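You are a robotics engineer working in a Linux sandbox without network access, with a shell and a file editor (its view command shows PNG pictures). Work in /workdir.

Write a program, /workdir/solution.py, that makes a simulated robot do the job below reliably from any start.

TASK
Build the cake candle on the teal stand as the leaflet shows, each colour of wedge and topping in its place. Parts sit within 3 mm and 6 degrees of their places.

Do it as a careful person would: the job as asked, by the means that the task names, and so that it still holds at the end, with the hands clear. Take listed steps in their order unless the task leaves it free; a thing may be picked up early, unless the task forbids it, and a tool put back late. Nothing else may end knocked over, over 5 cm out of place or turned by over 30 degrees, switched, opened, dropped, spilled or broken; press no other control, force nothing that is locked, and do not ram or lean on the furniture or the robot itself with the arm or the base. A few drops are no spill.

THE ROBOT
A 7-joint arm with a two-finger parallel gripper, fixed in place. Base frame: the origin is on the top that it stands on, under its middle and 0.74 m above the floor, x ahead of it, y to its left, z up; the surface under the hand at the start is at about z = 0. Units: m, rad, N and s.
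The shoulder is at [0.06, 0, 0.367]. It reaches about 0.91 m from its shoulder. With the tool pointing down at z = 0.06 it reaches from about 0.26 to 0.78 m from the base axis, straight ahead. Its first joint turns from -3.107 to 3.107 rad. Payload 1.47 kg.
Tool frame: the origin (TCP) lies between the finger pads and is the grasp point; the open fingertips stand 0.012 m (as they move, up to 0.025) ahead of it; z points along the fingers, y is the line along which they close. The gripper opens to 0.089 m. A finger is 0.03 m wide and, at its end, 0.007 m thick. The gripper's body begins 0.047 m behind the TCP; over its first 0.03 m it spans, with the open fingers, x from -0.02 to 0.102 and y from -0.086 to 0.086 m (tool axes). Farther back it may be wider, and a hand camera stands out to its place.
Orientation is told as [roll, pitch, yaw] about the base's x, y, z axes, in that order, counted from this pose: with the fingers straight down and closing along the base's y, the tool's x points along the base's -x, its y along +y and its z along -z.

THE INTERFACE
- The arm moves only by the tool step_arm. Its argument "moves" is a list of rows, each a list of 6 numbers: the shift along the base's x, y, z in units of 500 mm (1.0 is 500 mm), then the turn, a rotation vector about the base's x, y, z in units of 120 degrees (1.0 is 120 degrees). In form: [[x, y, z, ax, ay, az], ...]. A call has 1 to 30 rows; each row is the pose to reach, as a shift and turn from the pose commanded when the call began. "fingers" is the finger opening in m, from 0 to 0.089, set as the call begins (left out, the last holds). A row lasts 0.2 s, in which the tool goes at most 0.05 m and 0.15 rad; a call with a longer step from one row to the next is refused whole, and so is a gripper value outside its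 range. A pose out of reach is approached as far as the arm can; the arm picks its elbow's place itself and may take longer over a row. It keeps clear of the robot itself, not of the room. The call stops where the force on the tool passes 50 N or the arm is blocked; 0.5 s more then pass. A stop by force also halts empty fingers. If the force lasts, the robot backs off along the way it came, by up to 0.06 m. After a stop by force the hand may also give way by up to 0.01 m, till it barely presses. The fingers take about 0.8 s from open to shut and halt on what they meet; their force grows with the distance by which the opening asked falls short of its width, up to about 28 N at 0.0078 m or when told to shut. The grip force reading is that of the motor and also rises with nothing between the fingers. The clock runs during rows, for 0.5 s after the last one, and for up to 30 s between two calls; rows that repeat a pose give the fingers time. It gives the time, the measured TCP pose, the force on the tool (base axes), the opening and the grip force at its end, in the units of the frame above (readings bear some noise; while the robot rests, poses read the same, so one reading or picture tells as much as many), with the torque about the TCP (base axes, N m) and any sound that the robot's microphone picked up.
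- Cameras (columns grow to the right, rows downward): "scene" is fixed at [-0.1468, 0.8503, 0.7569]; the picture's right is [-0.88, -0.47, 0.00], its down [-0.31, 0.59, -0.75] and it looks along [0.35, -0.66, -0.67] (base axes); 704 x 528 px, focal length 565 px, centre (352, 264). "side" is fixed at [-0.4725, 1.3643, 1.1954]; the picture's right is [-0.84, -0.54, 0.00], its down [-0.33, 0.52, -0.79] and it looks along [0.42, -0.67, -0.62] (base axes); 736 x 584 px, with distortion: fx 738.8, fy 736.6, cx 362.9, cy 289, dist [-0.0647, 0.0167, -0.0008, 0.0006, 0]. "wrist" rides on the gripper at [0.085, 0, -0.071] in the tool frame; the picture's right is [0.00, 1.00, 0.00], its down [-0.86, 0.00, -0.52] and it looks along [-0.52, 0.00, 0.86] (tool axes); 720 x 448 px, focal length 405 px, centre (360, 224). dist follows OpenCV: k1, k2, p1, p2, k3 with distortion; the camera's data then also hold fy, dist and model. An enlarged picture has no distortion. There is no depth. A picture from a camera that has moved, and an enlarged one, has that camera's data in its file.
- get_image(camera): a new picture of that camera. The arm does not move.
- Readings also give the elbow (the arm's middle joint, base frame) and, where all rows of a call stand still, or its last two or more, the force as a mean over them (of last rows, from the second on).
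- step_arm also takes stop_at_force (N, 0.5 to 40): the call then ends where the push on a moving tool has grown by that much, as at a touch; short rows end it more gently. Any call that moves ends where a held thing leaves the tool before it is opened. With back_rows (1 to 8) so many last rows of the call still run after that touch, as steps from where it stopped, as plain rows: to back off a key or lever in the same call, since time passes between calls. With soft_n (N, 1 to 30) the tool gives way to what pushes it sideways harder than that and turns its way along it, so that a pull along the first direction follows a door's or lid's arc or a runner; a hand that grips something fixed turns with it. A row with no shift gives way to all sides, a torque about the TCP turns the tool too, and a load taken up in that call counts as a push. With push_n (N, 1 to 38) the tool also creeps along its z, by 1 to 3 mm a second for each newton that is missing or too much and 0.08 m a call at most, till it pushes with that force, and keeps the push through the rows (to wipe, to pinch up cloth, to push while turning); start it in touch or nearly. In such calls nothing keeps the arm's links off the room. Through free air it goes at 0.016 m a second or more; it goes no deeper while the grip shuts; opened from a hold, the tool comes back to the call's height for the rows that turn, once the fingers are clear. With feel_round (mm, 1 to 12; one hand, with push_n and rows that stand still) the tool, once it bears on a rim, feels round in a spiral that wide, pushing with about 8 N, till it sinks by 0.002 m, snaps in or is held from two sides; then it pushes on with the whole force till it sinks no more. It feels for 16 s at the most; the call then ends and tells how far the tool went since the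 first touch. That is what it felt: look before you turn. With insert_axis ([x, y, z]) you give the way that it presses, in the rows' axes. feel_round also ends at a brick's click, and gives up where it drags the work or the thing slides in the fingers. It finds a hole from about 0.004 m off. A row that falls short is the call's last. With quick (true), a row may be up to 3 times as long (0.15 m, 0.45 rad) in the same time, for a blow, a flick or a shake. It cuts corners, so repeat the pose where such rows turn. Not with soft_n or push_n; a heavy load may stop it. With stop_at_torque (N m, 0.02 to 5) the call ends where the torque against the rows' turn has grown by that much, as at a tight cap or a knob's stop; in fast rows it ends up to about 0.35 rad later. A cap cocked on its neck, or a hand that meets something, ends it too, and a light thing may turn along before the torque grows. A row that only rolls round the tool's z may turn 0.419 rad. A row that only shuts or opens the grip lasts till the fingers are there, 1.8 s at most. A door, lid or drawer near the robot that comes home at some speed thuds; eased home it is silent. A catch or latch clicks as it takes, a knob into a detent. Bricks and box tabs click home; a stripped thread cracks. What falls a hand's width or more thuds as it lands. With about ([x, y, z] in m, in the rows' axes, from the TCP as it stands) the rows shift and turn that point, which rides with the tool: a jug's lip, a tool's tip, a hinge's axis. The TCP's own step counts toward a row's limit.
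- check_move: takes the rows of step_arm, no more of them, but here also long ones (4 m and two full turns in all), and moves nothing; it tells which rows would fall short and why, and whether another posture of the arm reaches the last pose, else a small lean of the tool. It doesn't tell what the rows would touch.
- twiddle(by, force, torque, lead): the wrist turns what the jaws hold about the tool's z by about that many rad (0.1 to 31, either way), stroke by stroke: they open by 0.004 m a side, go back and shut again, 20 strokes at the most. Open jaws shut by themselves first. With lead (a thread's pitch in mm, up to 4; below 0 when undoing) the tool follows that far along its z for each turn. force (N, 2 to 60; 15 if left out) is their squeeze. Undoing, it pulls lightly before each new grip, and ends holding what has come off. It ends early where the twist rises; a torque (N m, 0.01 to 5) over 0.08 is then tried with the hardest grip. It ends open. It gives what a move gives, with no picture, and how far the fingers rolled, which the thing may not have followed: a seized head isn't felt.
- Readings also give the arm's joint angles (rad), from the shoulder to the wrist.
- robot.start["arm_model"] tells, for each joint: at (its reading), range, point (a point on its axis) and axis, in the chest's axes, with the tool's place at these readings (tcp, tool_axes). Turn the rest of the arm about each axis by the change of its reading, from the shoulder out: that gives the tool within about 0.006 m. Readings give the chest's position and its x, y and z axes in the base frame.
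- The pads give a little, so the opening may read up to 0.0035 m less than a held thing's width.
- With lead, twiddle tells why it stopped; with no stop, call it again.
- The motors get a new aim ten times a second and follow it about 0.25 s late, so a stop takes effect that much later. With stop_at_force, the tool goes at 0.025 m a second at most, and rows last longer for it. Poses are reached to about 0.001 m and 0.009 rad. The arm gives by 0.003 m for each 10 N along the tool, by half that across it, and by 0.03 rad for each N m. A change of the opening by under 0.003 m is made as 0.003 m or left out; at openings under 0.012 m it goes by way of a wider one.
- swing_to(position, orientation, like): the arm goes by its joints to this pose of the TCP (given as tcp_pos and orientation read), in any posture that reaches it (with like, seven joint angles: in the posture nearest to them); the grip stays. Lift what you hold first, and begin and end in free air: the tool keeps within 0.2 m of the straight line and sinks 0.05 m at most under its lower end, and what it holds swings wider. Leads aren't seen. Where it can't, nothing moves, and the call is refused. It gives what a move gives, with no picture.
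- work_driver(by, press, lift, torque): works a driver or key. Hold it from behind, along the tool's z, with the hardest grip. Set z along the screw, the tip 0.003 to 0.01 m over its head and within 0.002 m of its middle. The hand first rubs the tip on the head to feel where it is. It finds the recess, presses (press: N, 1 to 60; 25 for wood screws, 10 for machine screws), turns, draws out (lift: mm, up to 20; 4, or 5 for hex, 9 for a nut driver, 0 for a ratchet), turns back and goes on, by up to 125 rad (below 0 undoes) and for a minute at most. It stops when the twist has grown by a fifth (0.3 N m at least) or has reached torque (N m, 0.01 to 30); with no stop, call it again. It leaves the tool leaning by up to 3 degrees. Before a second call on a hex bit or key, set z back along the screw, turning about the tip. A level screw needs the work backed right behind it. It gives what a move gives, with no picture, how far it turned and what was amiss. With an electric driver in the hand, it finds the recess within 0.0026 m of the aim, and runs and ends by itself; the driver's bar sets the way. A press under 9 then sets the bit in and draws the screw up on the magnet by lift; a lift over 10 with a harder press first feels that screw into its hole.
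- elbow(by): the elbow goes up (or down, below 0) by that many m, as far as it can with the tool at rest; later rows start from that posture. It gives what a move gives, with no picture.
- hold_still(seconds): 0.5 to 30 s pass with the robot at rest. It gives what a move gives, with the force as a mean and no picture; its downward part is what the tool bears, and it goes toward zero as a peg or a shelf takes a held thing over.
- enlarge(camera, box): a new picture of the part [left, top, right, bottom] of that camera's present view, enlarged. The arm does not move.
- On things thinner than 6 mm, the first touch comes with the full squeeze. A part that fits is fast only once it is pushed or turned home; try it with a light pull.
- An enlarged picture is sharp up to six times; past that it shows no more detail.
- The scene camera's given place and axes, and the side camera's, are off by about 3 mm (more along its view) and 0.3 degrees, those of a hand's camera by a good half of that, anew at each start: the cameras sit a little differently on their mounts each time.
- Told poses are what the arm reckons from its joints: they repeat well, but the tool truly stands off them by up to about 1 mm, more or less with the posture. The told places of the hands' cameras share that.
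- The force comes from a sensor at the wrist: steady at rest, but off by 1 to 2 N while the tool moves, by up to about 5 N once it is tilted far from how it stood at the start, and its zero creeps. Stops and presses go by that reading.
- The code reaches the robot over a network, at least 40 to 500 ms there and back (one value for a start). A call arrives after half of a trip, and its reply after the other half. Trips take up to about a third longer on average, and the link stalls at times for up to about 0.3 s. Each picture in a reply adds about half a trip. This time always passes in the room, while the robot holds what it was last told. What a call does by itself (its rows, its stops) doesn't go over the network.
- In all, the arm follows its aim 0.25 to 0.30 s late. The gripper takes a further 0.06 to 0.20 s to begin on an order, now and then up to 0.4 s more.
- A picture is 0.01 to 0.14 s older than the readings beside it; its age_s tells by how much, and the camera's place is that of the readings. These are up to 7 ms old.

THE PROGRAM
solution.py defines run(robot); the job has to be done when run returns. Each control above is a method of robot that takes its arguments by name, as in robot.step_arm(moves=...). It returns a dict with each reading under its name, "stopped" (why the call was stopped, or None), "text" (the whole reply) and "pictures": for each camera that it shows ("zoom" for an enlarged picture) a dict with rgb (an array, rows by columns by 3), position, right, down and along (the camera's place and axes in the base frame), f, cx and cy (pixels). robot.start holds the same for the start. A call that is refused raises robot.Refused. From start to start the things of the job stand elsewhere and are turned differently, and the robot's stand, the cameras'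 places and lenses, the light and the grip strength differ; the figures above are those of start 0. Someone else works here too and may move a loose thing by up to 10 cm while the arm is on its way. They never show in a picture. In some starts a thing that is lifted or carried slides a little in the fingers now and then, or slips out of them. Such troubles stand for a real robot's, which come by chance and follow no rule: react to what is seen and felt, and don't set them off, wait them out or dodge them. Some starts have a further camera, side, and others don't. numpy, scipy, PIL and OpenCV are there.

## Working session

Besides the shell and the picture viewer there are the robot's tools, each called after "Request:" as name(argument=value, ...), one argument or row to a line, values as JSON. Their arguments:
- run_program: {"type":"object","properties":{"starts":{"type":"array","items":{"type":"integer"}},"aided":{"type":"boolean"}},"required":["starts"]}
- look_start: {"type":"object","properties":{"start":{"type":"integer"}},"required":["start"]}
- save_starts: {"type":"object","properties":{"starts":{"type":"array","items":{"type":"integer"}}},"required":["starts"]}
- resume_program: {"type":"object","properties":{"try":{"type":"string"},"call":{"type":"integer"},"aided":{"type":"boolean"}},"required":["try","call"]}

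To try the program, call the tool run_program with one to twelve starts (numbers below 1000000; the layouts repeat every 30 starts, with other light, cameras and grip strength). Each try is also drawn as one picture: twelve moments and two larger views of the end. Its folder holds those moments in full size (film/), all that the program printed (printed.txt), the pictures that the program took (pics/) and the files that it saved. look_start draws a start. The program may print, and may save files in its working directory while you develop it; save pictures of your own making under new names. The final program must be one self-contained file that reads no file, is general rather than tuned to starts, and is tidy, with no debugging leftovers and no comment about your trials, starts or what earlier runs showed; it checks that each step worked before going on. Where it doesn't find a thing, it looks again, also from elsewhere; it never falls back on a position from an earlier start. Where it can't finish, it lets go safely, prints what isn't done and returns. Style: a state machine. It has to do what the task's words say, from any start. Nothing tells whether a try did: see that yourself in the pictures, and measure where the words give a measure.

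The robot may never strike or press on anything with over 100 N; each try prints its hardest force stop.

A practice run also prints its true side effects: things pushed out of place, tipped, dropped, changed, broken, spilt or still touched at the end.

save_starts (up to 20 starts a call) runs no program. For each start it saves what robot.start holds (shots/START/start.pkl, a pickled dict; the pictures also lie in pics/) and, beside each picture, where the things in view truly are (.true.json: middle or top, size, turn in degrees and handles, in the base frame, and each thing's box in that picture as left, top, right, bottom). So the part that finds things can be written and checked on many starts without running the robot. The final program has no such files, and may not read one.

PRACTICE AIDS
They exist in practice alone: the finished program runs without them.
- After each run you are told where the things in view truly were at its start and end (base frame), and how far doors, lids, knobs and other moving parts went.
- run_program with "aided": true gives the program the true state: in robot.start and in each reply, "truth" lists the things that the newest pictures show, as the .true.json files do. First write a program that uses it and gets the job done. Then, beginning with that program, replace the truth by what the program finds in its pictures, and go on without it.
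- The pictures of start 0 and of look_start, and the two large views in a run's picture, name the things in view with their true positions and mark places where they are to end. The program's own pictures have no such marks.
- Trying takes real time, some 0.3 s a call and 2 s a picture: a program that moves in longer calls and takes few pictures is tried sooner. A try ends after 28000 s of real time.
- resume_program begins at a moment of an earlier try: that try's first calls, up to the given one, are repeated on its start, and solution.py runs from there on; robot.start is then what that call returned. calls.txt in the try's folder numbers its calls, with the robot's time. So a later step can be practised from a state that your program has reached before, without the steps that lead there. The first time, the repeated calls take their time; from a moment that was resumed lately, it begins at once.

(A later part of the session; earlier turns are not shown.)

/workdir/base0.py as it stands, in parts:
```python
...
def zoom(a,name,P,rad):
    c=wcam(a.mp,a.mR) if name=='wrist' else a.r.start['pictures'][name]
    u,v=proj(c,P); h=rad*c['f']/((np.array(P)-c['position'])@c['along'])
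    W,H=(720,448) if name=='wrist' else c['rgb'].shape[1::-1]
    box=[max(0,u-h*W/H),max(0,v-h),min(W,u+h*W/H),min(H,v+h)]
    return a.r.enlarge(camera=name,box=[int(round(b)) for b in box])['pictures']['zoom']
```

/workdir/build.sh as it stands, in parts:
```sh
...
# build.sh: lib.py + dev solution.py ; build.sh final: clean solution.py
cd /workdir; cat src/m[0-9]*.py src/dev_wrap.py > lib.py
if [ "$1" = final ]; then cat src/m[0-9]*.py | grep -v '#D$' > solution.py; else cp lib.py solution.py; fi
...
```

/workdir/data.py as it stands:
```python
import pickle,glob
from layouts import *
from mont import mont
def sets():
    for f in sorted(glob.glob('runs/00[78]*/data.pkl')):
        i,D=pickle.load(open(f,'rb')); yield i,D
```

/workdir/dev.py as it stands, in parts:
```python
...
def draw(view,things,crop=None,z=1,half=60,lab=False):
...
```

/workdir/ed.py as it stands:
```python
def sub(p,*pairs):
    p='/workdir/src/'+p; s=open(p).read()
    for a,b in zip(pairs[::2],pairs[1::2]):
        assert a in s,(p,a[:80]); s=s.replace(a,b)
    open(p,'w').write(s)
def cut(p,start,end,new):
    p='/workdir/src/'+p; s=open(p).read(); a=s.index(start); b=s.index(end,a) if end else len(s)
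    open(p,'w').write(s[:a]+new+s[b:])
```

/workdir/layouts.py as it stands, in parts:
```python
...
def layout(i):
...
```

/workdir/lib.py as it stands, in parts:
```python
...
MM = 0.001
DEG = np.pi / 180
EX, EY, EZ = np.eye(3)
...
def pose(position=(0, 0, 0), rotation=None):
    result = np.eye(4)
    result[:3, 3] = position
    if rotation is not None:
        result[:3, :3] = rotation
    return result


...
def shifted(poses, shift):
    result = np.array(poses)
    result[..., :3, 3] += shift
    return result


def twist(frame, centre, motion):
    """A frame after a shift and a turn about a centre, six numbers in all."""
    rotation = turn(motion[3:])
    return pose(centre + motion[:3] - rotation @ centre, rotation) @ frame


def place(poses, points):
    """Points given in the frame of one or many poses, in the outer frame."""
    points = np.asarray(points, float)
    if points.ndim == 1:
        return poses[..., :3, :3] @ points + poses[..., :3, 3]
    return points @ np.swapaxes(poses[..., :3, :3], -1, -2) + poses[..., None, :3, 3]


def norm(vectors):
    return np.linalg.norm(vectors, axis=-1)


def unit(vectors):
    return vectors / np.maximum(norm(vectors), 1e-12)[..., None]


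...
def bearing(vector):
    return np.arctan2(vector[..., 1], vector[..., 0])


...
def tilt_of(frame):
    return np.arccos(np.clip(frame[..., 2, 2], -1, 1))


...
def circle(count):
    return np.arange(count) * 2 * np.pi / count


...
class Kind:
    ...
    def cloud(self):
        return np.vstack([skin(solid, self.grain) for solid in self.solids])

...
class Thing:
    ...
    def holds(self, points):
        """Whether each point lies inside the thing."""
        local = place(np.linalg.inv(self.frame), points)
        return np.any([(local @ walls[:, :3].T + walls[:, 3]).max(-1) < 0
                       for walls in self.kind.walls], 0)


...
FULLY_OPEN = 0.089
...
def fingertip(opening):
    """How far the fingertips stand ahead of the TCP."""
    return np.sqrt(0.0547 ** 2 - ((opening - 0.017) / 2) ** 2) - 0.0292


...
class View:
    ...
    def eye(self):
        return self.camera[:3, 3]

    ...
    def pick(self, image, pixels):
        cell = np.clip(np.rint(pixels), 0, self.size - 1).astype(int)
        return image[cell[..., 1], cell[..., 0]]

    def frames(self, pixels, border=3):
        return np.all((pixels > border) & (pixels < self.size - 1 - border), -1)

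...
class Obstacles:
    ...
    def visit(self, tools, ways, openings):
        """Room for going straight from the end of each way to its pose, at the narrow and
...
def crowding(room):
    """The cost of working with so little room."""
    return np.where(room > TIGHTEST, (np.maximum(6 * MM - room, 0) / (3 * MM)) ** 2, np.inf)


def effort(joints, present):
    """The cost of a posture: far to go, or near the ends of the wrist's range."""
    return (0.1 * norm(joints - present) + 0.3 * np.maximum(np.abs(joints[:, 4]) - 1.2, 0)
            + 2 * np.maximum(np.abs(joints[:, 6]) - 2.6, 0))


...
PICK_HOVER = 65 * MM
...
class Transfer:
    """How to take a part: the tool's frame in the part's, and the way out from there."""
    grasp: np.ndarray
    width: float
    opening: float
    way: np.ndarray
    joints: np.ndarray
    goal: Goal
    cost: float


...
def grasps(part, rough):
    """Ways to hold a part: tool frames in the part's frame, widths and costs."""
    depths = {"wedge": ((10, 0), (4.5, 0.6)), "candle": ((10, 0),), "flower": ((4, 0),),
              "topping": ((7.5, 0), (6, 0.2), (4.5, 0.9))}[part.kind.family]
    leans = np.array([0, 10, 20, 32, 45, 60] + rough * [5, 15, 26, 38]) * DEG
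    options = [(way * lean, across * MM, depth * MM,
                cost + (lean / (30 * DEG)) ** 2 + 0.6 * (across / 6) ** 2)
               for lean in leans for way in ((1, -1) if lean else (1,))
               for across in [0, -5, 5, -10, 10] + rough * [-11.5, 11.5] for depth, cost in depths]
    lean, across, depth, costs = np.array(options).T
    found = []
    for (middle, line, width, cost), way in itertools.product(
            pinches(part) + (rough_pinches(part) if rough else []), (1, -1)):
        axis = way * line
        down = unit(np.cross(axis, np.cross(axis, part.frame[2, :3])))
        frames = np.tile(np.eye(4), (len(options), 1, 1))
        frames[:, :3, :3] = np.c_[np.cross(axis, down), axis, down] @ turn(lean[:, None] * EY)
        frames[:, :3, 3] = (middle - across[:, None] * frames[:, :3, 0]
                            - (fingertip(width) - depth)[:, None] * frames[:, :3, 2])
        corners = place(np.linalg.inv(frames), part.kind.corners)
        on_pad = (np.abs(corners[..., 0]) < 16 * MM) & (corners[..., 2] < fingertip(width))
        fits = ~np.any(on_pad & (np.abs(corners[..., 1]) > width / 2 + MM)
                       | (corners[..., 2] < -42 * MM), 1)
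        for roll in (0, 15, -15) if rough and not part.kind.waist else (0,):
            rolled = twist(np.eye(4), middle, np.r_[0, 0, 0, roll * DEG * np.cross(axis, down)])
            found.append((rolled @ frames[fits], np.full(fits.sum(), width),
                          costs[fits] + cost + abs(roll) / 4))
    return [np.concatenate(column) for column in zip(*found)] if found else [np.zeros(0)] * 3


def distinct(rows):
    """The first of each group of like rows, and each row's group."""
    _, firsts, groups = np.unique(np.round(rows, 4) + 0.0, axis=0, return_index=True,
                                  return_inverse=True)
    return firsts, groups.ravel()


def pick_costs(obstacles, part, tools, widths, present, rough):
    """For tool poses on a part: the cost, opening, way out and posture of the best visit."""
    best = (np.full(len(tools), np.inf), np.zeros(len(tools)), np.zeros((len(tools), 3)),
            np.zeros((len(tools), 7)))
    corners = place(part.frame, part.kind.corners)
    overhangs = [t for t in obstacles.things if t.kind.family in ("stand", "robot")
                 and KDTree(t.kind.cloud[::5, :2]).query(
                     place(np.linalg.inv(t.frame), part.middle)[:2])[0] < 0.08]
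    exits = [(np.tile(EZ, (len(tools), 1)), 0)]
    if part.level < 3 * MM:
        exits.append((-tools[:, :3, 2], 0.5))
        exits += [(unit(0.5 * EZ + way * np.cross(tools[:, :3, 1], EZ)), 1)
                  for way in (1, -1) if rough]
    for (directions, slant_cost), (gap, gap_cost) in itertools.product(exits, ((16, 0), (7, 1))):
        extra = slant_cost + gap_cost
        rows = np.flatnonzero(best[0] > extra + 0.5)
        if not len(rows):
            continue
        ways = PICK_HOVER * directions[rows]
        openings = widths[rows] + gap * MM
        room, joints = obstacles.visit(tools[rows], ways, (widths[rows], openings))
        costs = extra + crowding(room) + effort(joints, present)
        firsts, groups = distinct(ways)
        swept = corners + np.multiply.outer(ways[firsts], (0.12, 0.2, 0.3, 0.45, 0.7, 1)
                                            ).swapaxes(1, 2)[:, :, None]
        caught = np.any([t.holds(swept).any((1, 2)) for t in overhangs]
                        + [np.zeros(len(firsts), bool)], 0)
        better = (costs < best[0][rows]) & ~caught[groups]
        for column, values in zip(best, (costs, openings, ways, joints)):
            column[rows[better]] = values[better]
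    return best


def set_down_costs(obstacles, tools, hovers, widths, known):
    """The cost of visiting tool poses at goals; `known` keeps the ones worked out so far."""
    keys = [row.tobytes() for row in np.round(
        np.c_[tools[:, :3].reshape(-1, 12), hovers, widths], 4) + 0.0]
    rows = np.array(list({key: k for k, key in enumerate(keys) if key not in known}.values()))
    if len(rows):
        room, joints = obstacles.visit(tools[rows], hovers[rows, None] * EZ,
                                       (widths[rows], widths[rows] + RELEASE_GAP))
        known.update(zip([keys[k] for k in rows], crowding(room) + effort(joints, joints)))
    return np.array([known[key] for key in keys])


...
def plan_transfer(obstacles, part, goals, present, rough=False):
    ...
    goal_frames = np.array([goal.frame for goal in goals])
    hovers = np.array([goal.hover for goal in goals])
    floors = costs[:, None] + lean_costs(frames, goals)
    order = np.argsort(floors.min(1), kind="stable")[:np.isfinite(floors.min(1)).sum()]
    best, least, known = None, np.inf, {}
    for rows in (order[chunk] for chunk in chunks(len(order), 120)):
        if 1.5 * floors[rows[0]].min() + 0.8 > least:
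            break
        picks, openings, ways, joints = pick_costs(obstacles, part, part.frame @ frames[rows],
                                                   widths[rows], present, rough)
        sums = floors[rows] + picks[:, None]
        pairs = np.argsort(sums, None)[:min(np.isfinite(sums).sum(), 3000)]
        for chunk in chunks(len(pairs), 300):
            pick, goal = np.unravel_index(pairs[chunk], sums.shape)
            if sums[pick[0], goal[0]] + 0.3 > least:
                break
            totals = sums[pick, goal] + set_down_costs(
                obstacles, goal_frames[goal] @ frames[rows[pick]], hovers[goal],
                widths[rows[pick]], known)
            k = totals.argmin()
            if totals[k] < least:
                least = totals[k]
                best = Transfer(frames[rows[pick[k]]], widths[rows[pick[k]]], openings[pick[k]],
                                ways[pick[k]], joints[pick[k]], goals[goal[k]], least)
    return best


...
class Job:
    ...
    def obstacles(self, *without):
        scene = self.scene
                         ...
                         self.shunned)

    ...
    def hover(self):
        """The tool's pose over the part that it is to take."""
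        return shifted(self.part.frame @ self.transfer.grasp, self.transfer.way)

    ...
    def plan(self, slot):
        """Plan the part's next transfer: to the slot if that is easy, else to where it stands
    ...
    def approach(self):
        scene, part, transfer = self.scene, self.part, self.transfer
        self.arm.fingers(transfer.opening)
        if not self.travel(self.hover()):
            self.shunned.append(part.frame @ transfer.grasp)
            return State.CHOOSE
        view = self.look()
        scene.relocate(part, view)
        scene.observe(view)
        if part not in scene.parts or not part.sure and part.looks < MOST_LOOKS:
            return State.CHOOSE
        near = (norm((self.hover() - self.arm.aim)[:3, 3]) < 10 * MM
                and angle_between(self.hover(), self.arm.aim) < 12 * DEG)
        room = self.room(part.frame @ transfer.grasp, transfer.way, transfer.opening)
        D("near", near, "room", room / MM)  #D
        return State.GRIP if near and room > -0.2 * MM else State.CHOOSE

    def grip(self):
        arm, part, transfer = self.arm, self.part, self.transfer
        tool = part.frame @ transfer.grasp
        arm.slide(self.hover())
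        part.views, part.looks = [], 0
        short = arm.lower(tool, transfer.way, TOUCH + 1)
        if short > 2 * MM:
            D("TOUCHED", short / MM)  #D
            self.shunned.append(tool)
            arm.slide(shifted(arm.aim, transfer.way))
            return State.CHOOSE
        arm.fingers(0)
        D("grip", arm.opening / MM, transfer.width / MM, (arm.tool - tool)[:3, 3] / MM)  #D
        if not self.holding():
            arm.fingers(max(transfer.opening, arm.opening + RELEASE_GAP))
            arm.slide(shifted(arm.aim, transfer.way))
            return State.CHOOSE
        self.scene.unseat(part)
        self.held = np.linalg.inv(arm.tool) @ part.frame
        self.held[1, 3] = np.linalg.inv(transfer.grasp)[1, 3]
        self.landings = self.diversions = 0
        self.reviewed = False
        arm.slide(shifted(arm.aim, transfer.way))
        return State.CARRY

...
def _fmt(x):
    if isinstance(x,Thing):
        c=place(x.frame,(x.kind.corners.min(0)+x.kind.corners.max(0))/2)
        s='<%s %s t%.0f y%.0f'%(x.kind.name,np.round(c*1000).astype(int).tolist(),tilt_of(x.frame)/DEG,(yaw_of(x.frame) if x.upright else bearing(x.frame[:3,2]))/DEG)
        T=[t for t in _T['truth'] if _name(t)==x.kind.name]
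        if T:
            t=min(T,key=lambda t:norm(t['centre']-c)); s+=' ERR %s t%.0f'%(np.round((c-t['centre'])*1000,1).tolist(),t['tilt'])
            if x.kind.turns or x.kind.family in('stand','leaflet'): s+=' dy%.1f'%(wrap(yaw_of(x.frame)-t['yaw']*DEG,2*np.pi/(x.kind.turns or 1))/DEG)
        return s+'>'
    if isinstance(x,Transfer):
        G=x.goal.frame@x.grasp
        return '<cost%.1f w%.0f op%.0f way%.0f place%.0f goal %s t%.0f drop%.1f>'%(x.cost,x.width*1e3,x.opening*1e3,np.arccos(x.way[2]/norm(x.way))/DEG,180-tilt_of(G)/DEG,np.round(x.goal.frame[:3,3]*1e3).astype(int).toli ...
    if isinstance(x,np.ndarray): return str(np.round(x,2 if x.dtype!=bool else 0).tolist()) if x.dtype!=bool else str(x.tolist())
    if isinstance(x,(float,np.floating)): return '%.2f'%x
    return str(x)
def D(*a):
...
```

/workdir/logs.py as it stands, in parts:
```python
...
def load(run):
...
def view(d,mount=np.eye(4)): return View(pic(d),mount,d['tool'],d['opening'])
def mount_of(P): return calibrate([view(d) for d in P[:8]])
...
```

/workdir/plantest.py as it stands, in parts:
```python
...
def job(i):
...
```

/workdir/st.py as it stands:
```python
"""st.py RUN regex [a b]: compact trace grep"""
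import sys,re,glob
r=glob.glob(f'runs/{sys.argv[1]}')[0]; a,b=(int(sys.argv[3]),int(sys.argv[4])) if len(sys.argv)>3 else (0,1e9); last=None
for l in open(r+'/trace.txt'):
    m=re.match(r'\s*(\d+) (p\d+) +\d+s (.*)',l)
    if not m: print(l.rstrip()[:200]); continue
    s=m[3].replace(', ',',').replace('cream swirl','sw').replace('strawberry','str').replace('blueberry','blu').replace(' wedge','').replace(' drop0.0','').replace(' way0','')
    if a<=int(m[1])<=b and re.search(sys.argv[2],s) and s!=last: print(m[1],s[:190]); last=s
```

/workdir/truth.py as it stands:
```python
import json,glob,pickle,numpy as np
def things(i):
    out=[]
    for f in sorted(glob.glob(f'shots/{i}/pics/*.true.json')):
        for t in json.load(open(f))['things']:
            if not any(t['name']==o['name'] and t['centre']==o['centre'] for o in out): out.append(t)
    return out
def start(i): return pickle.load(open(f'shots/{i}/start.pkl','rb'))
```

```bash
cd /workdir && cat > endstat.py <<'E'
import sys,glob,pickle,numpy as np,collections
R=collections.defaultdict(list)
for pre in sys.argv[1:]:
  for r in sorted(glob.glob(f'runs/{pre}*')):
    L=pickle.load(open(r+'/log.pkl','rb')); T=[]
    for e in L[-2:]:
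        for t in (e[2].get('truth') or []) if isinstance(e[2],dict) else []:
            if t not in T: T.append(t)
    st=[t for t in T if 'stand' in t['name']]
    if not st: continue
    st=st[0]; c=np.array(st['centre'][:2])
    for t in T:
        d=(np.array(t['centre'][:2])-c)*1e3
        if t is st or np.linalg.norm(d)>62 or t['centre'][2]<.04: continue
        a=np.degrees(np.arctan2(d[1],d[0])); rel=(a-st['yaw']+90+30)%60-30
        n='wedge' if 'wedge' in t['name'] else t['name']
        R[n].append((np.linalg.norm(d),np.radians(rel)*np.linalg.norm(d)) if np.linalg.norm(d)>20 else d)
for n,v in R.items():
    v=np.array(v); print(n,len(v),'mean',v.mean(0).round(2),'sd',v.std(0).round(2),'min',v.min(0).round(1),'max',v.max(0).round(1))
E
python3 endstat.py 010 011 013; python3 st.py 013_start91 'plan|relocate|found|gone|divert|short|SEARCH' 180 520 | cut -c1-150 | awk '{print}' | head -90
```

```text
wedge 118 mean [4.67e+01 4.00e-02] sd [1.   1.37] min [44.6 -2.1] max [52.4 12.4]
wax strawberry 32 mean [52.19 -0.29] sd [1.24 0.96] min [50. -2.] max [54.5  1.4]
wax cream swirl 28 mean [52.38 -0.18] sd [1.   1.18] min [50.  -2.6] max [54.4  1.8]
wax blueberry 34 mean [52.22 -0.07] sd [0.83 0.98] min [50.7 -1.7] max [54.3  2.1]
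cream centre candle 17 mean [ 0.24 -0.12] sd [0.88 0.58] min [-2. -1.] max [2. 1.]
purple wax flower 12 mean [0.25 0.25] sd [1.42 1.01] min [-2. -1.] max [3. 2.]
181 relocate 1 0.94 1 <yellow [246,470,53] t1 y120 ERR [-0.0,-0.4,-0.6] t0 dy-0.3>
181 plan <candle [195,799,45] t0 y1 ERR [-0.7,0.4,0.0] t0> 12 <cost2.1 w42 op58 place32 goal [270,429,30] t0> None
185 relocate 3 0.97 1 <candle [195,799,45] t0 y0 ERR [-1.3,0.5,0.0] t0>
196 short -0.23 [-0.31,0.12,-0.23]
200 relocate 1 0.79 1 <candle [270,430,75] t0 y-105 ERR [-0.2,0.1,0.1] t0>
205 relocate 2 0.95 0.33 <str [354,271,13] t122 y-178 ERR [-0.9,-0.0,1.0] t122>
205 plan <str [354,271,13] t122 y-178 ERR [-0.9,-0.0,1.0] t122> 1 None <cost9.5 w23 op39 place44 goal [395,263,22] t68>
208 relocate 3 0.96 0.32 <str [355,271,13] t122 y-179 ERR [-0.3,0.4,1.0] t122>
219 short 2.22 [0.23,0.08,2.22]
222 relocate 1 0.93 0.03 <str [415,250,30] t124 y-0 ERR [-0.4,-0.3,1.3] t88>
225 relocate 2 0.93 0.13 <str [414,250,29] t91 y-34 ERR [-0.6,-0.2,0.2] t88>
225 plan <str [414,250,29] t91 y-34 ERR [-0.6,-0.2,0.2] t88> 1 <cost8.4 w23 op39 place81 goal [218,430,61] t1> None
228 relocate 3 0.95 0.21 <str [415,250,29] t88 y-31 ERR [-0.5,-0.1,0.4] t88>
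240 short -0.46 [0.13,0.36,-0.46]
244 relocate 1 0.93 0.08 <str [218,430,79] t1 y-60 ERR [-0.3,-0.1,-0.1] t0>
248 relocate 4 0.61 0.18 <sw [55,290,16] t0 y2 ERR [0.0,1.1,-0.5] t0>
252 relocate 3 0.62 0.04 <sw [465,153,11] t128 y-41 ERR [-0.6,0.4,-0.1] t128>
252 relocate 1 0.49 0.10 <sw [465,153,11] t128 y-42 ERR [-0.7,0.5,-0.1] t128>
255 relocate 2 0.73 0.21 <sw [54,289,16] t0 y-21 ERR [-0.6,0.2,-0.5] t0>
255 plan <sw [54,289,16] t0 y-19 ERR [-0.6,0.2,-0.5] t0> 3 <cost2.2 w23 op39 place0 goal [244,384,62] t0> None
258 relocate 3 0.73 0.16 <sw [56,289,16] t0 y-2 ERR [0.5,0.1,-0.5] t0>
268 short 0.27 [0.14,-0.36,0.27]
272 relocate 1 0.90 0.04 <sw [243,386,78] t0 y-122 ERR [-1.1,0.7,-0.2] t0>
275 relocate 4 0.67 0.39 <blu [466,204,14] t0 y-2 ERR [0.5,1.1,0.7] t0>
275 plan <blu [466,204,14] t0 y0 ERR [0.5,1.1,0.7] t0> 5 <cost1.0 w20 op36 place1 goal [296,385,61] t1> None
278 relocate 4 0.87 0.47 <blu [465,204,14] t0 y0 ERR [-0.3,1.2,0.7] t0>
278 found <sw [465,153,12] t53 y-158 ERR [-0.7,0.2,1.0] t128>
288 short -0.13 [-0.22,0.34,-0.13]
292 relocate 1 0.93 0.09 <blu [295,386,75] t1 y-166 ERR [-0.9,0.4,0.7] t0>
295 relocate 2 0.67 0.02 <sw [466,152,11] t128 y-43 ERR [0.1,-0.5,-0.1] t128>
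299 relocate 3 0.64 0.09 <sw [465,154,11] t128 y-42 ERR [-1.0,0.6,-0.1] t128>
299 plan <sw [465,154,11] t128 y-42 ERR [-1.0,0.6,-0.1] t128> 9 None <cost9.3 w23 op39 place65 goal [64,545,2] t53>
302 relocate 4 0.62 0.13 <sw [465,154,11] t128 y-42 ERR [-0.8,0.6,-0.1] t128>
302 relocate 1 0.48 0.06 <sw [467,153,11] t93 y-46 ERR [0.6,0.2,0.4] t128>
306 relocate 4 0.94 0.54 <str [445,445,18] t0 y1 ERR [-1.3,0.4,-0.5] t0>
306 plan <str [445,445,18] t0 y-0 ERR [-1.3,0.4,-0.5] t0> 7 <cost0.8 w23 op39 place1 goal [321,432,61] t1> None
309 relocate 4 0.95 0.45 <str [445,446,18] t0 y-1 ERR [-1.4,0.6,-0.5] t0>
319 short 0.13 [-0.23,0.42,0.13]
323 relocate 1 0.80 0.01 <str [325,431,87] t0 y0 ERR [4.3,0.1,8.0] t0>
326 relocate 2 0.84 0.08 <str [322,430,78] t0 y-1 ERR [0.6,-0.5,-1.0] t0>
326 found <sw [468,151,11] t128 y-36 ERR [2.2,-2.5,-0.1] t128>
330 relocate 2 0.67 0.03 <sw [466,155,11] t128 y-40 ERR [-0.1,1.9,-0.1] t128>
333 relocate 2 0.66 0.15 <sw [465,153,11] t128 y-42 ERR [-0.9,0.1,-0.1] t128>
333 plan <sw [465,153,11] t128 y-42 ERR [-0.9,0.1,-0.1] t128> 9 None <cost9.2 w23 op39 place65 goal [112,533,2] t53>
336 relocate 3 0.62 0.18 <sw [465,153,11] t128 y-42 ERR [-0.7,0.4,-0.1] t128>
336 relocate 1 0.49 0.02 <sw [467,154,11] t93 y132 ERR [0.8,0.7,0.4] t128>
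339 relocate 4 0.73 0.36 <blu [464,71,14] t0 y2 ERR [-0.4,-0.4,0.7] t0>
339 plan <blu [464,71,14] t0 y0 ERR [-0.4,-0.4,0.7] t0> 11 <cost1.0 w20 op36 place1 goal [243,475,60] t1> None
342 relocate 5 0.88 0.38 <blu [463,71,14] t0 y0 ERR [-0.7,0.3,0.7] t0>
353 short -0.04 [0.15,0.2,-0.04]
357 relocate 1 0.93 0.10 <blu [244,475,74] t1 y105 ERR [0.1,-0.3,0.3] t0>
357 found <sw [468,149,12] t53 y108 ERR [2.2,-4.2,1.0] t128>
362 relocate 2 0.72 0.07 <sw [465,154,11] t128 y-41 ERR [-0.7,0.7,-0.1] t128>
365 relocate 2 0.61 0.11 <sw [467,155,11] t128 y-39 ERR [0.7,1.6,-0.1] t128>
365 plan <sw [467,155,11] t128 y-39 ERR [0.7,1.6,-0.1] t128> 9 None <cost9.3 w23 op39 place65 goal [112,534,2] t53>
368 relocate 3 0.56 0.17 <sw [466,153,11] t128 y-42 ERR [-0.4,0.3,-0.1] t128>
368 relocate 1 0.43 0.07 <sw [467,153,11] t93 y-42 ERR [0.5,-0.3,0.4] t128>
368 -- SEARCH
377 found <sw [467,156,11] t128 y-37 ERR [1.5,3.0,-0.1] t128>
380 relocate 2 0.61 0.12 <sw [465,153,11] t128 y-42 ERR [-0.8,0.4,-0.1] t128>
383 relocate 2 0.72 0.17 <sw [466,154,11] t128 y-41 ERR [0.1,1.2,-0.1] t128>
383 plan <sw [466,154,11] t128 y-41 ERR [0.1,1.2,-0.1] t128> 9 None <cost9.2 w23 op39 place65 goal [112,533,2] t53>
386 relocate 3 0.68 0.21 <sw [466,153,11] t128 y-42 ERR [-0.5,0.4,-0.1] t128>
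386 relocate 1 0.53 0.02 <sw [468,154,11] t93 y130 ERR [1.7,0.8,0.4] t128>
390 relocate 2 0.65 0.11 <sw [467,154,11] t128 y-43 ERR [0.7,0.5,-0.1] t128>
390 plan <sw [467,154,11] t128 y-43 ERR [0.7,0.5,-0.1] t128> 9 None <cost9.4 w23 op39 place65 goal [112,533,2] t53>
394 relocate 3 0.54 0.15 <sw [466,154,11] t128 y-42 ERR [-0.4,0.5,-0.1] t128>
394 relocate 1 0.39 0.08 <sw [467,153,11] t93 y-44 ERR [0.8,-0.3,0.4] t128>
394 found <sw [468,154,11] t93 y129 ERR [1.8,1.3,0.4] t128>
398 relocate 2 0.63 0.12 <sw [467,153,11] t128 y-42 ERR [0.7,0.4,-0.1] t128>
398 plan <sw [467,153,11] t128 y-42 ERR [0.7,0.4,-0.1] t128> 9 None <cost9.4 w23 op39 place65 goal [112,533,2] t53>
402 relocate 3 0.56 0.17 <sw [465,154,11] t128 y-42 ERR [-0.5,0.5,-0.1] t128>
402 relocate 1 0.43 0.07 <sw [467,153,11] t93 y-45 ERR [0.9,-0.1,0.4] t128>
402 -- SEARCH
408 found <sw [465,153,12] t53 y140 ERR [-0.7,0.1,1.0] t128>
411 relocate 2 0.67 0.09 <sw [465,153,11] t128 y-42 ERR [-0.8,-0.2,-0.1] t128>
414 relocate 2 0.61 0.08 <sw [466,155,11] t128 y-42 ERR [-0.0,1.9,-0.1] t128>
414 plan <sw [466,155,11] t128 y-42 ERR [-0.0,1.9,-0.1] t128> 9 None <cost9.2 w23 op39 place65 goal [112,533,2] t53>
417 relocate 3 0.56 0.18 <sw [465,154,11] t128 y-42 ERR [-0.7,0.5,-0.1] t128>
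417 relocate 1 0.46 0.01 <sw [471,152,12] t53 y-54 ERR [4.9,-1.4,1.0] t128>
417 -- SEARCH
420 found <sw [466,153,12] t53 y53 ERR [0.4,0.1,1.0] t128>
423 relocate 2 0.62 0.06 <sw [466,153,11] t128 y-43 ERR [0.3,-0.1,-0.1] t128>
427 relocate 2 0.67 0.06 <sw [465,153,11] t128 y-42 ERR [-0.7,0.4,-0.1] t128>
430 relocate 3 0.74 0.14 <sw [466,154,11] t128 y-41 ERR [-0.1,1.1,-0.1] t128>
430 plan <sw [466,154,11] t128 y-41 ERR [-0.1,1.1,-0.1] t128> 9 None <cost9.2 w23 op39 place65 goal [112,533,2] t53>
433 relocate 3 0.60 0.14 <sw [465,153,11] t128 y-42 ERR [-0.7,0.2,-0.1] t128>
433 relocate 1 0.44 0.00 <sw [470,151,12] t53 y-70 ERR [4.1,-2.0,1.0] t128>
433 -- SEARCH
439 found <sw [466,153,11] t93 y-56 ERR [-0.2,-0.1,0.4] t128>
```

```bash
cd /workdir && for r in runs/00[1-6]*; do echo $r $(ls $r/pics | grep -c png) $(ls $r/pics | grep zoom.png | tr '\n' ' '); done; python3 - <<'E'
from truth import *
for t in things(0): print(t['name'],t['size'])
E
cat ov.py
```

```text
runs/003_start0 5 001_zoom.png 002_zoom.png
runs/004_start0 14 001_zoom.png 002_zoom.png 003_zoom.png 004_zoom.png 005_zoom.png 006_zoom.png 007_zoom.png 008_zoom.png 009_zoom.png 010_zoom.png
runs/005_start1 19 005_zoom.png 006_zoom.png 009_zoom.png 013_zoom.png 014_zoom.png 017_zoom.png 022_zoom.png 023_zoom.png 026_zoom.png 028_zoom.png 029_zoom.png 031_zoom.png
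runs/006_start1 24 002_zoom.png 003_zoom.png 006_zoom.png 008_zoom.png 010_zoom.png 013_zoom.png 025_zoom.png 044_zoom.png 063_zoom.png 082_zoom.png 101_zoom.png
pink wax cake wedge [0.048, 0.066, 0.047]
wax strawberry [0.023, 0.022, 0.035]
brown wax cake wedge [0.048, 0.066, 0.047]
wax cream swirl [0.024, 0.023, 0.033]
yellow wax cake wedge [0.048, 0.066, 0.047]
wax blueberry [0.021, 0.02, 0.027]
pink wax cake wedge [0.048, 0.066, 0.047]
wax strawberry [0.023, 0.022, 0.035]
brown wax cake wedge [0.048, 0.066, 0.047]
wax cream swirl [0.024, 0.023, 0.033]
yellow wax cake wedge [0.048, 0.066, 0.047]
wax blueberry [0.021, 0.02, 0.027]
cream centre candle [0.042, 0.042, 0.09]
purple wax flower [0.035, 0.035, 0.013]
topping rack [0.3, 0.04, 0.018]
leaflet [0.42, 0.193, 0.265]
from logs import *
import sys
tiles=[]
for spec in sys.argv[1:]:
    run,ns=spec.split(':'); P=load(run); M=mount_of(P); print(run,(M[:3,3]/MM).round(2),(turn_vector(M[:3,:3])/DEG).round(2))
    for n in ns.split(','):
        d=[d for d in P if d['n']==int(n)][0]; v=view(d,M); im=draw(v,[t for t in tthings(d) if t.tilt<3]+v.fingers); cv2.putText(im,run[-2:]+':'+n,(5,15),0,.5,(0,0,255),1); tiles.append(im)
if len(tiles)%2: tiles.append(tiles[0]*0)
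cv2.imwrite('tmp/a.png',np.vstack([np.hstack(tiles[i:i+2]) for i in range(0,len(tiles),2)]))
```

```bash
cd /workdir && cat > lab.py <<'E'
"""lab.py RUN x,y,z n n ...: crops round a point, picture and labels"""
from logs import *
import sys
P=load(sys.argv[1]); M=mount_of(P); p=np.array([float(x) for x in sys.argv[2].split(',')])*MM; T=[]
for n in sys.argv[3:]:
    d=[d for d in P if d['n']==int(n)][0]; v=view(d,M)
    T.append(np.vstack([draw(v,[],p,2,55),draw(v,[],p,2,55,True)]))
cv2.imwrite('tmp/a.png',np.hstack(T))
E
rm -f tmp/a.png; python3 lab.py 013_start91 466,153,11 252 295 299 302 368 417; python3 - <<'E'
import cv2,glob,numpy as np
fs=sorted(glob.glob('/workdir/runs/004_start0/pics/*zoom.png'))
cv2.imwrite('/workdir/tmp/b.png',np.vstack([np.hstack([cv2.resize(cv2.imread(f),(240,180)) for f in fs[k:k+5]]) for k in (0,5)]))
E
```

```text
(no output)
```

View /workdir/tmp/a.png

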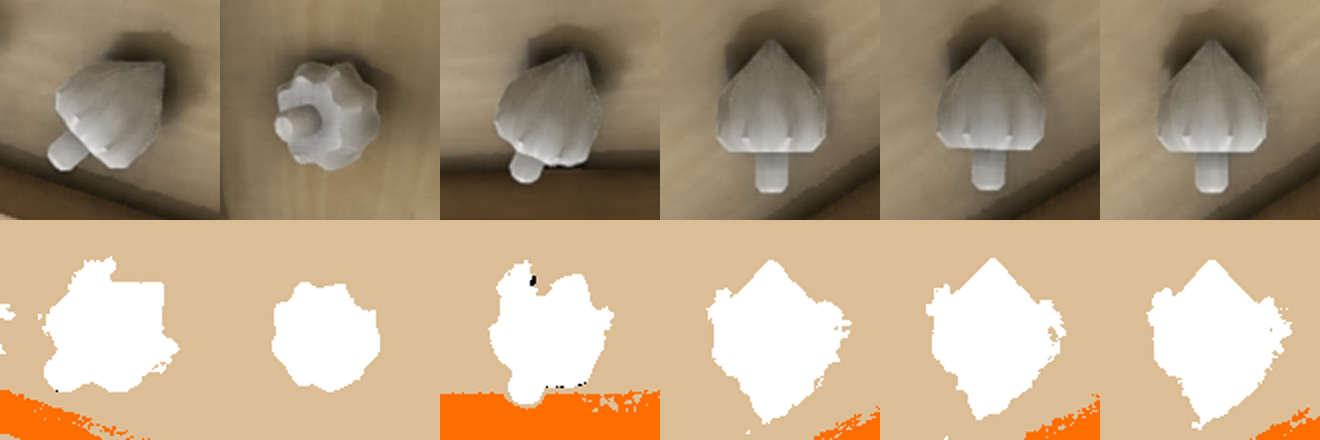

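View /workdir/tmp/b.png

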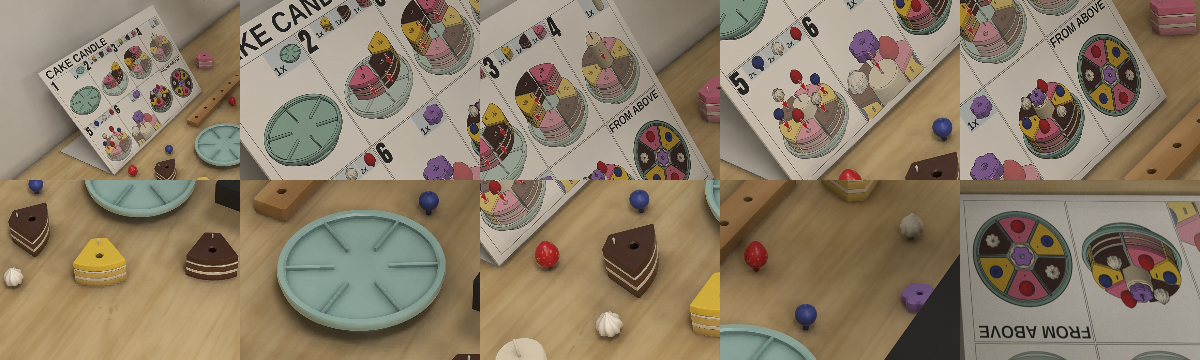

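```bash
cd /workdir && cat > plan.py <<'E'
from dev import *
import json
f='runs/004_start0/pics/010_zoom'; im=cv2.imread(f+'.png'); J=json.load(open(f+'.json')); print(im.shape,J)
h=cv2.cvtColor(cv2.GaussianBlur(im,(0,0),1.5),cv2.COLOR_BGR2HSV); H,W=im.shape[:2]
g=cv2.GaussianBlur(im,(0,0),1).astype(float); m=((g.max(2)-g.min(2)>22)|(g.mean(2)<.62*np.median(g))).astype(np.uint8)
m=cv2.morphologyEx(cv2.morphologyEx(m,cv2.MORPH_CLOSE,np.ones((7,7))),cv2.MORPH_OPEN,np.ones((11,11)))
C=[c for c in cv2.findContours(m,cv2.RETR_EXTERNAL,cv2.CHAIN_APPROX_NONE)[0] if cv2.pointPolygonTest(c,(W*.2,H*.43),False)>0][0][:,0].astype(float)
ax=np.array([J[k] for k in ('right','down','along')]).T; rays=np.c_[(C-(J['cx']-.5,J['cy']-.5))/J['f'],np.ones(len(C))]@ax.T
from scipy.optimize import least_squares
def plane(p):
    n=unit(np.r_[np.cos(p[0])*np.cos(p[1]),np.sin(p[0])*np.cos(p[1]),np.sin(p[1])]); u=unit(np.cross(EZ,n)); return n,u,np.cross(n,u)
L=layout(0)['leaflet']; n,u,v=plane((bearing(-L[:3,1]),28*DEG)); P=rays/np.abs(rays@n)[:,None]; Q=np.c_[P@u,P@v]
r=least_squares(lambda p:norm(Q-p[:2])-p[2],np.r_[Q.mean(0),.1],loss='soft_l1',f_scale=.001); print(r.x,np.std(r.fun)/r.x[2]*80)
t=np.linspace(-85,85,850)/80*r.x[2]; X,Y=np.meshgrid(t+r.x[0],-t+r.x[1]); D=(X[...,None]*u+Y[...,None]*v-n)@ax
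out=cv2.remap(im,(D[...,0]/D[...,2]*J['f']+J['cx']-.5).astype('f'),(D[...,1]/D[...,2]*J['f']+J['cy']-.5).astype('f'),cv2.INTER_CUBIC)
out=cv2.convertScaleAbs(out,alpha=1.5)
for R in (21,52,70,80):
    for a in circle(90): cv2.circle(out,(int(425+R*5*np.cos(a)),int(425+R*5*np.sin(a))),1,(0,255,0),-1)
cv2.imwrite('tmp/a.png',out)
E
rm -f tmp/a.png; python3 plan.py
```

```text
(448, 720, 3) {'position': [0.3706, -0.0807, 0.3975], 'right': [-0.0013, 1.0, -0.0011], 'down': [0.8559, 0.0017, 0.5171], 'along': [0.5171, -0.0003, -0.8559], 'f': 1166.9, 'cx': -172.8, 'cy': 365.1, 'age_s': 0.09}
[-0.39296509 -0.82334432  0.16364166] 1.5515585443182651
```

View /workdir/tmp/a.png

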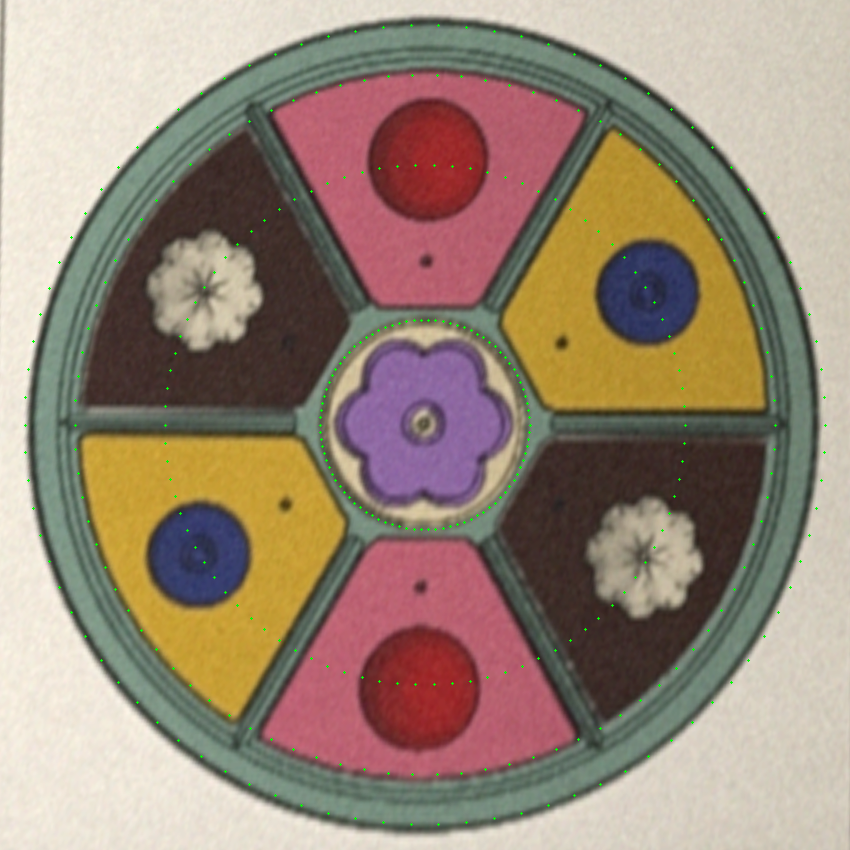

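```bash
cd /workdir && cat > rd.py <<'E'
"""rd.py RUN a b: readings of calls"""
import pickle,sys,numpy as np
L=pickle.load(open(f'runs/{sys.argv[1]}/log.pkl','rb'))
for n in range(int(sys.argv[2]),int(sys.argv[3])+1):
    name,kw,r=L[n]
    if isinstance(r,str): print(n,name,r); continue
    k={a:(len(b) if a=='moves' else b) for a,b in kw.items() if a not in('like','orientation','position')}
    if 'tcp_pos' in r: print(n,name,k,np.round(np.array(r['tcp_pos'])*1e3,1).tolist(),np.round(np.degrees(r['orientation'])).tolist(),'F',r['wrist_force'],'T',r.get('ft_torque'),'op',r['opening'],'g',r['grasp_force'],r['stopped'] or '',{a:b for a,b in r.items() if 'sound' in a or 'hear' in a})
    else: print(n,name,k)
E
python3 rd.py 013_start108 147 154; python3 - <<'E'
import pickle
L=pickle.load(open('/workdir/runs/013_start108/log.pkl','rb')); print(L[151][2]['text']); print(L[151][2].keys())
E
grep -h -B3 -A3 SLIP runs/011_start66/trace.txt | cut -c1-200
```

```text
147 step_arm {'moves': 1} [863.5, -224.6, 114.7] [-21.0, 43.0, 163.0] F [0.0, 0.5, 0.5] T [-0.08, 0.07, -0.06] op 0.054 g 0.1  {}
148 step_arm {'moves': 14, 'stop_at_force': 5.0} [862.9, -224.5, 62.2] [-21.0, 43.0, 163.0] F [0.3, 0.2, 1.0] T [-0.06, 0.14, -0.03] op 0.054 g 0.0  {}
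149 step_arm {'moves': 11, 'stop_at_force': 5.0} [862.7, -224.2, 48.7] [-21.0, 43.0, 163.0] F [0.2, 0.3, 0.9] T [-0.05, 0.12, -0.03] op 0.054 g 0.1  {}
150 step_arm {'moves': 3, 'fingers': 0.0} [862.9, -224.3, 49.1] [-21.0, 43.0, 163.0] F [0.1, 0.3, 0.9] T [-0.05, 0.11, -0.04] op 0.0516 g 22.7  {}
151 step_arm {'moves': 4} [863.2, -224.5, 114.4] [-21.0, 43.0, 163.0] F [0.1, 0.5, 0.8] T [-0.07, 0.1, -0.07] op 0.0276 g 1.9 stopped in row 4: the held thing left the tool; the commanded pose is now the measured one {}
152 step_arm {'moves': 3, 'fingers': 0.089} [863.1, -224.8, 114.4] [-21.0, 43.0, 163.0] F [0.3, 0.4, 0.7] T [-0.06, 0.11, -0.05] op 0.0883 g 0.0  {}
153 swing_to {} [821.1, -220.3, 221.8] [-0.0, 24.0, -179.0] F [0.6, 0.7, 0.3] T [-0.09, 0.12, -0.06] op 0.0883 g 0.0  {}
154 swing_to {} [821.2, -219.9, 173.1] [0.0, 24.0, -179.0] F [0.4, 0.6, 0.2] T [-0.09, 0.07, -0.05] op 0.0883 g 0.0  {}
clock: 338.8
tcp_pos: [0.8632, -0.2245, 0.1144]
orientation: [-0.36, 0.747, 2.843]
wrist_force: [0.1, 0.5, 0.8]
ft_torque: [-0.07, 0.1, -0.07]
opening: 0.0276
grasp_force: 1.9
joint angles: [-0.382, 1.333, 0.168, 0.82, 0.752, 0.393, -0.86]
elbow: [0.339, -0.1029, 0.3859]
joints allow a turn about the tool's z of: [4.014, -2.793]
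chest position: [0.0, -0.0001, 0.3669]
chest axes: [[1.0, 0.0, 0.0], [0.0, 1.0, 0.0], [0.0, 0.0, 1.0]]
stopped in row 4: the held thing left the tool; the commanded pose is now the measured one
dict_keys(['stopped', 'text', 'clock', 'tcp_pos', 'orientation', 'wrist_force', 'ft_torque', 'opening', 'grasp_force', 'joint angles', 'elbow', "joints allow a turn about the tool's z of", 'chest position', 'chest axes', 'stopped in row 4', 'truth', 'pictures'])
 124 p26     54s grip 47.60 48.00 [0.38, 0.5, -0.11]
 125 p26     54s -- CARRY
 126 p26     54s STOPPED swing_to the held thing left the tool; the commanded pose is now the measured one
 126 p26     54s SLIP <yellow wedge [341, 491, 24] t0 y1 ERR [-0.6, -0.9, -0.5] t0 dy-0.3>
 126 p26     54s -- SEARCH
 129 p27     55s found <yellow wedge [355, 538, 23] t0 y82 ERR [0.2, 0.8, -0.5] t0 dy0.4>
 129 p27     55s -- CHOOSE
```

```bash
cd /workdir && grep -h survey runs/013_start108/trace.txt | tail -1 | cut -c1-200; python3 - <<'E'
from ed import *
cut('m5_plan.py','def pick_costs(','def set_down_costs(','''def pick_costs(obstacles, part, tools, widths, present, rough):
    """For tool poses on a part: the cost, opening, shift aside, way out and posture of the
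    best visit.  Shifted aside, the fingers push the part over as they shut."""
    count = len(tools)
    best = (np.full(count, np.inf), *np.zeros((2, count)), np.zeros((count, 3)),
            np.zeros((count, 7)))
    corners = place(part.frame, part.kind.corners)
    overhangs = [t for t in obstacles.things if t.kind.family in ("stand", "robot")
                 and KDTree(t.kind.cloud[::5, :2]).query(
                     place(np.linalg.inv(t.frame), part.middle)[:2])[0] < 0.08]
    exits = [(np.tile(EZ, (count, 1)), 0)]
    jaws = [(widths + 16 * MM, 0, 0), (widths + 7 * MM, 0, 1)]
    if part.level < 3 * MM:
        exits.append((-tools[:, :3, 2], 0.5))
        for way in (1, -1) if rough else ():
            exits.append((unit(0.5 * EZ + way * np.cross(tools[:, :3, 1], EZ)), 1))
            jaws += [(np.full(count, FULLY_OPEN), way, 1.5)] * (not part.kind.waist)
    for (directions, slant_cost), (spans, side, jaw_cost) in itertools.product(exits, jaws):
        rows = np.flatnonzero(best[0] > slant_cost + jaw_cost + 0.5)
        if not len(rows):
            continue
        ways, openings = PICK_HOVER * directions[rows], spans[rows]
        asides = side * ((openings - widths[rows]) / 2 - 3 * MM)
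        room, joints = obstacles.visit(shifted(tools[rows], asides[:, None] * tools[rows, :3, 1]),
                                       ways, (widths[rows], openings))
        costs = slant_cost + jaw_cost + crowding(room) + effort(joints, present)
        firsts, groups = distinct(ways)
        swept = corners + np.multiply.outer(ways[firsts], (0.12, 0.2, 0.3, 0.45, 0.7, 1)
                                            ).swapaxes(1, 2)[:, :, None]
        caught = np.any([t.holds(swept).any((1, 2)) for t in overhangs]
                        + [np.zeros(len(firsts), bool)], 0)
        better = (costs < best[0][rows]) & ~caught[groups]
        for column, values in zip(best, (costs, openings, asides, ways, joints)):
            column[rows[better]] = values[better]
    return best


''')
sub('m5_plan.py','''        for roll in (0, 15, -15) if rough and not part.kind.waist else (0,):
            rolled = twist(np.eye(4), middle, np.r_[0, 0, 0, roll * DEG * np.cross(axis, down)])
''','''        for roll in (0, 9, -9) if rough and not part.kind.waist else (0,):
            rolled = twist(np.eye(4), middle, np.r_[abs(roll) * 0.6 * MM * down,
                                                    roll * DEG * np.cross(axis, down)])
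''',
'''    """How to take a part: the tool's frame in the part's, and the way out from there."""
    grasp: np.ndarray
    width: float
    opening: float
    way: np.ndarray
    joints: np.ndarray
    goal: Goal
    cost: float
''','''    """How to take a part: the tool's frame in the part's, the fingers' opening and shift aside
    before they shut, and the way out from there."""
    grasp: np.ndarray
    width: float
    opening: float
    aside: float
    way: np.ndarray
    goal: Goal
    cost: float

    def tool(self, part):
        return part.frame @ self.grasp @ pose(self.aside * EY)
''',
'''        picks, openings, ways, joints = pick_costs(obstacles, part, part.frame @ frames[rows],
                                                   widths[rows], present, rough)
''','''        picks, *visits = pick_costs(obstacles, part, part.frame @ frames[rows], widths[rows],
                                    present, rough)
''',
'''                best = Transfer(frames[rows[pick[k]]], widths[rows[pick[k]]], openings[pick[k]],
                                ways[pick[k]], joints[pick[k]], goals[goal[k]], least)
''','''                best = Transfer(frames[rows[pick[k]]], widths[rows[pick[k]]],
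                                *(column[pick[k]] for column in visits), goals[goal[k]], least)
''',
'''the cost, opening, shift aside, way out and posture of the
    best visit.  Shifted aside, the fingers push the part over as they shut."""
    count = len(tools)
    best = (np.full(count, np.inf), *np.zeros((2, count)), np.zeros((count, 3)),
            np.zeros((count, 7)))
''','''the cost, opening, shift aside and way out of the best visit.
    Shifted aside, the fingers push the part along as they shut."""
    count = len(tools)
    best = (np.full(count, np.inf), *np.zeros((2, count)), np.zeros((count, 3)))
''','(costs, openings, asides, ways, joints)','(costs, openings, asides, ways)')
sub('m7_job.py','shifted(self.part.frame @ self.transfer.grasp, self.transfer.way)','shifted(self.transfer.tool(self.part), self.transfer.way)',
'self.shunned.append(part.frame @ transfer.grasp)','self.shunned.append(transfer.tool(part))',
'self.room(part.frame @ transfer.grasp, ','self.room(transfer.tool(part), ',
'tool = part.frame @ transfer.grasp\n','tool = transfer.tool(part)\n')
sub('dev_wrap.py',"'<cost%.1f w%.0f op%.0f way","'<cost%.1f w%.0f op%.0f/%.0f way","x.opening*1e3,np.arccos","x.opening*1e3,x.aside*1e3,np.arccos")
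E
./build.sh; cat > t18.py <<'E'
from plantest import *
from lib import _fmt
for dx,dy in ((0,0),(0,.002),(0,.005)):
    j=job(18); s=j.scene
    p=max(s.parts,key=lambda p:norm(p.middle)); j.part=p; p.frame=shifted(p.frame,(dx,dy,0)); t0=time.time()
    j.plan([x for x in s.slots if x.kind is p.kind][0]); t=j.transfer
    if t:
        T=t.tool(p); tip=place(t.grasp,fingertip(t.width)*EZ)
        print(_fmt(t),'room %.1f'%(1e3*j.room(T,t.way,t.opening)),'lean %.0f'%(180-tilt_of(T)/DEG),'axis',np.round(T[:3,1],2),'tip',np.round(tip*1e3,1),'%.0fs'%(time.time()-t0))
    else: print(None)
E
python3 t18.py
```

```text
  20 p9      16s survey [0.8, -0.21, 0.49] <stand [486, -177, 18] t0 y-0> <leaflet [717, 23, 132] t0 y-48 ERR [-0.7, -1.6, -0.5] t0 dy0.2>
<cost11.0 w56 op63/0 way0 place46 goal [360, -480, 0] t0 drop0.0> room 2.0 lean 46 axis [ 0.46 -0.87  0.16] tip [-1.8  6.9 21.5] 85s
<cost12.3 w56 op63/0 way0 place46 goal [360, -480, 0] t0 drop0.0> room 0.7 lean 46 axis [ 0.46 -0.87  0.16] tip [-1.8  6.9 21.5] 58s
<cost13.8 w56 op63/0 way0 place39 goal [360, -480, 0] t0 drop0.0> room 0.6 lean 39 axis [ 0.46 -0.87  0.16] tip [-6.8 13.6 15. ] 89s
```

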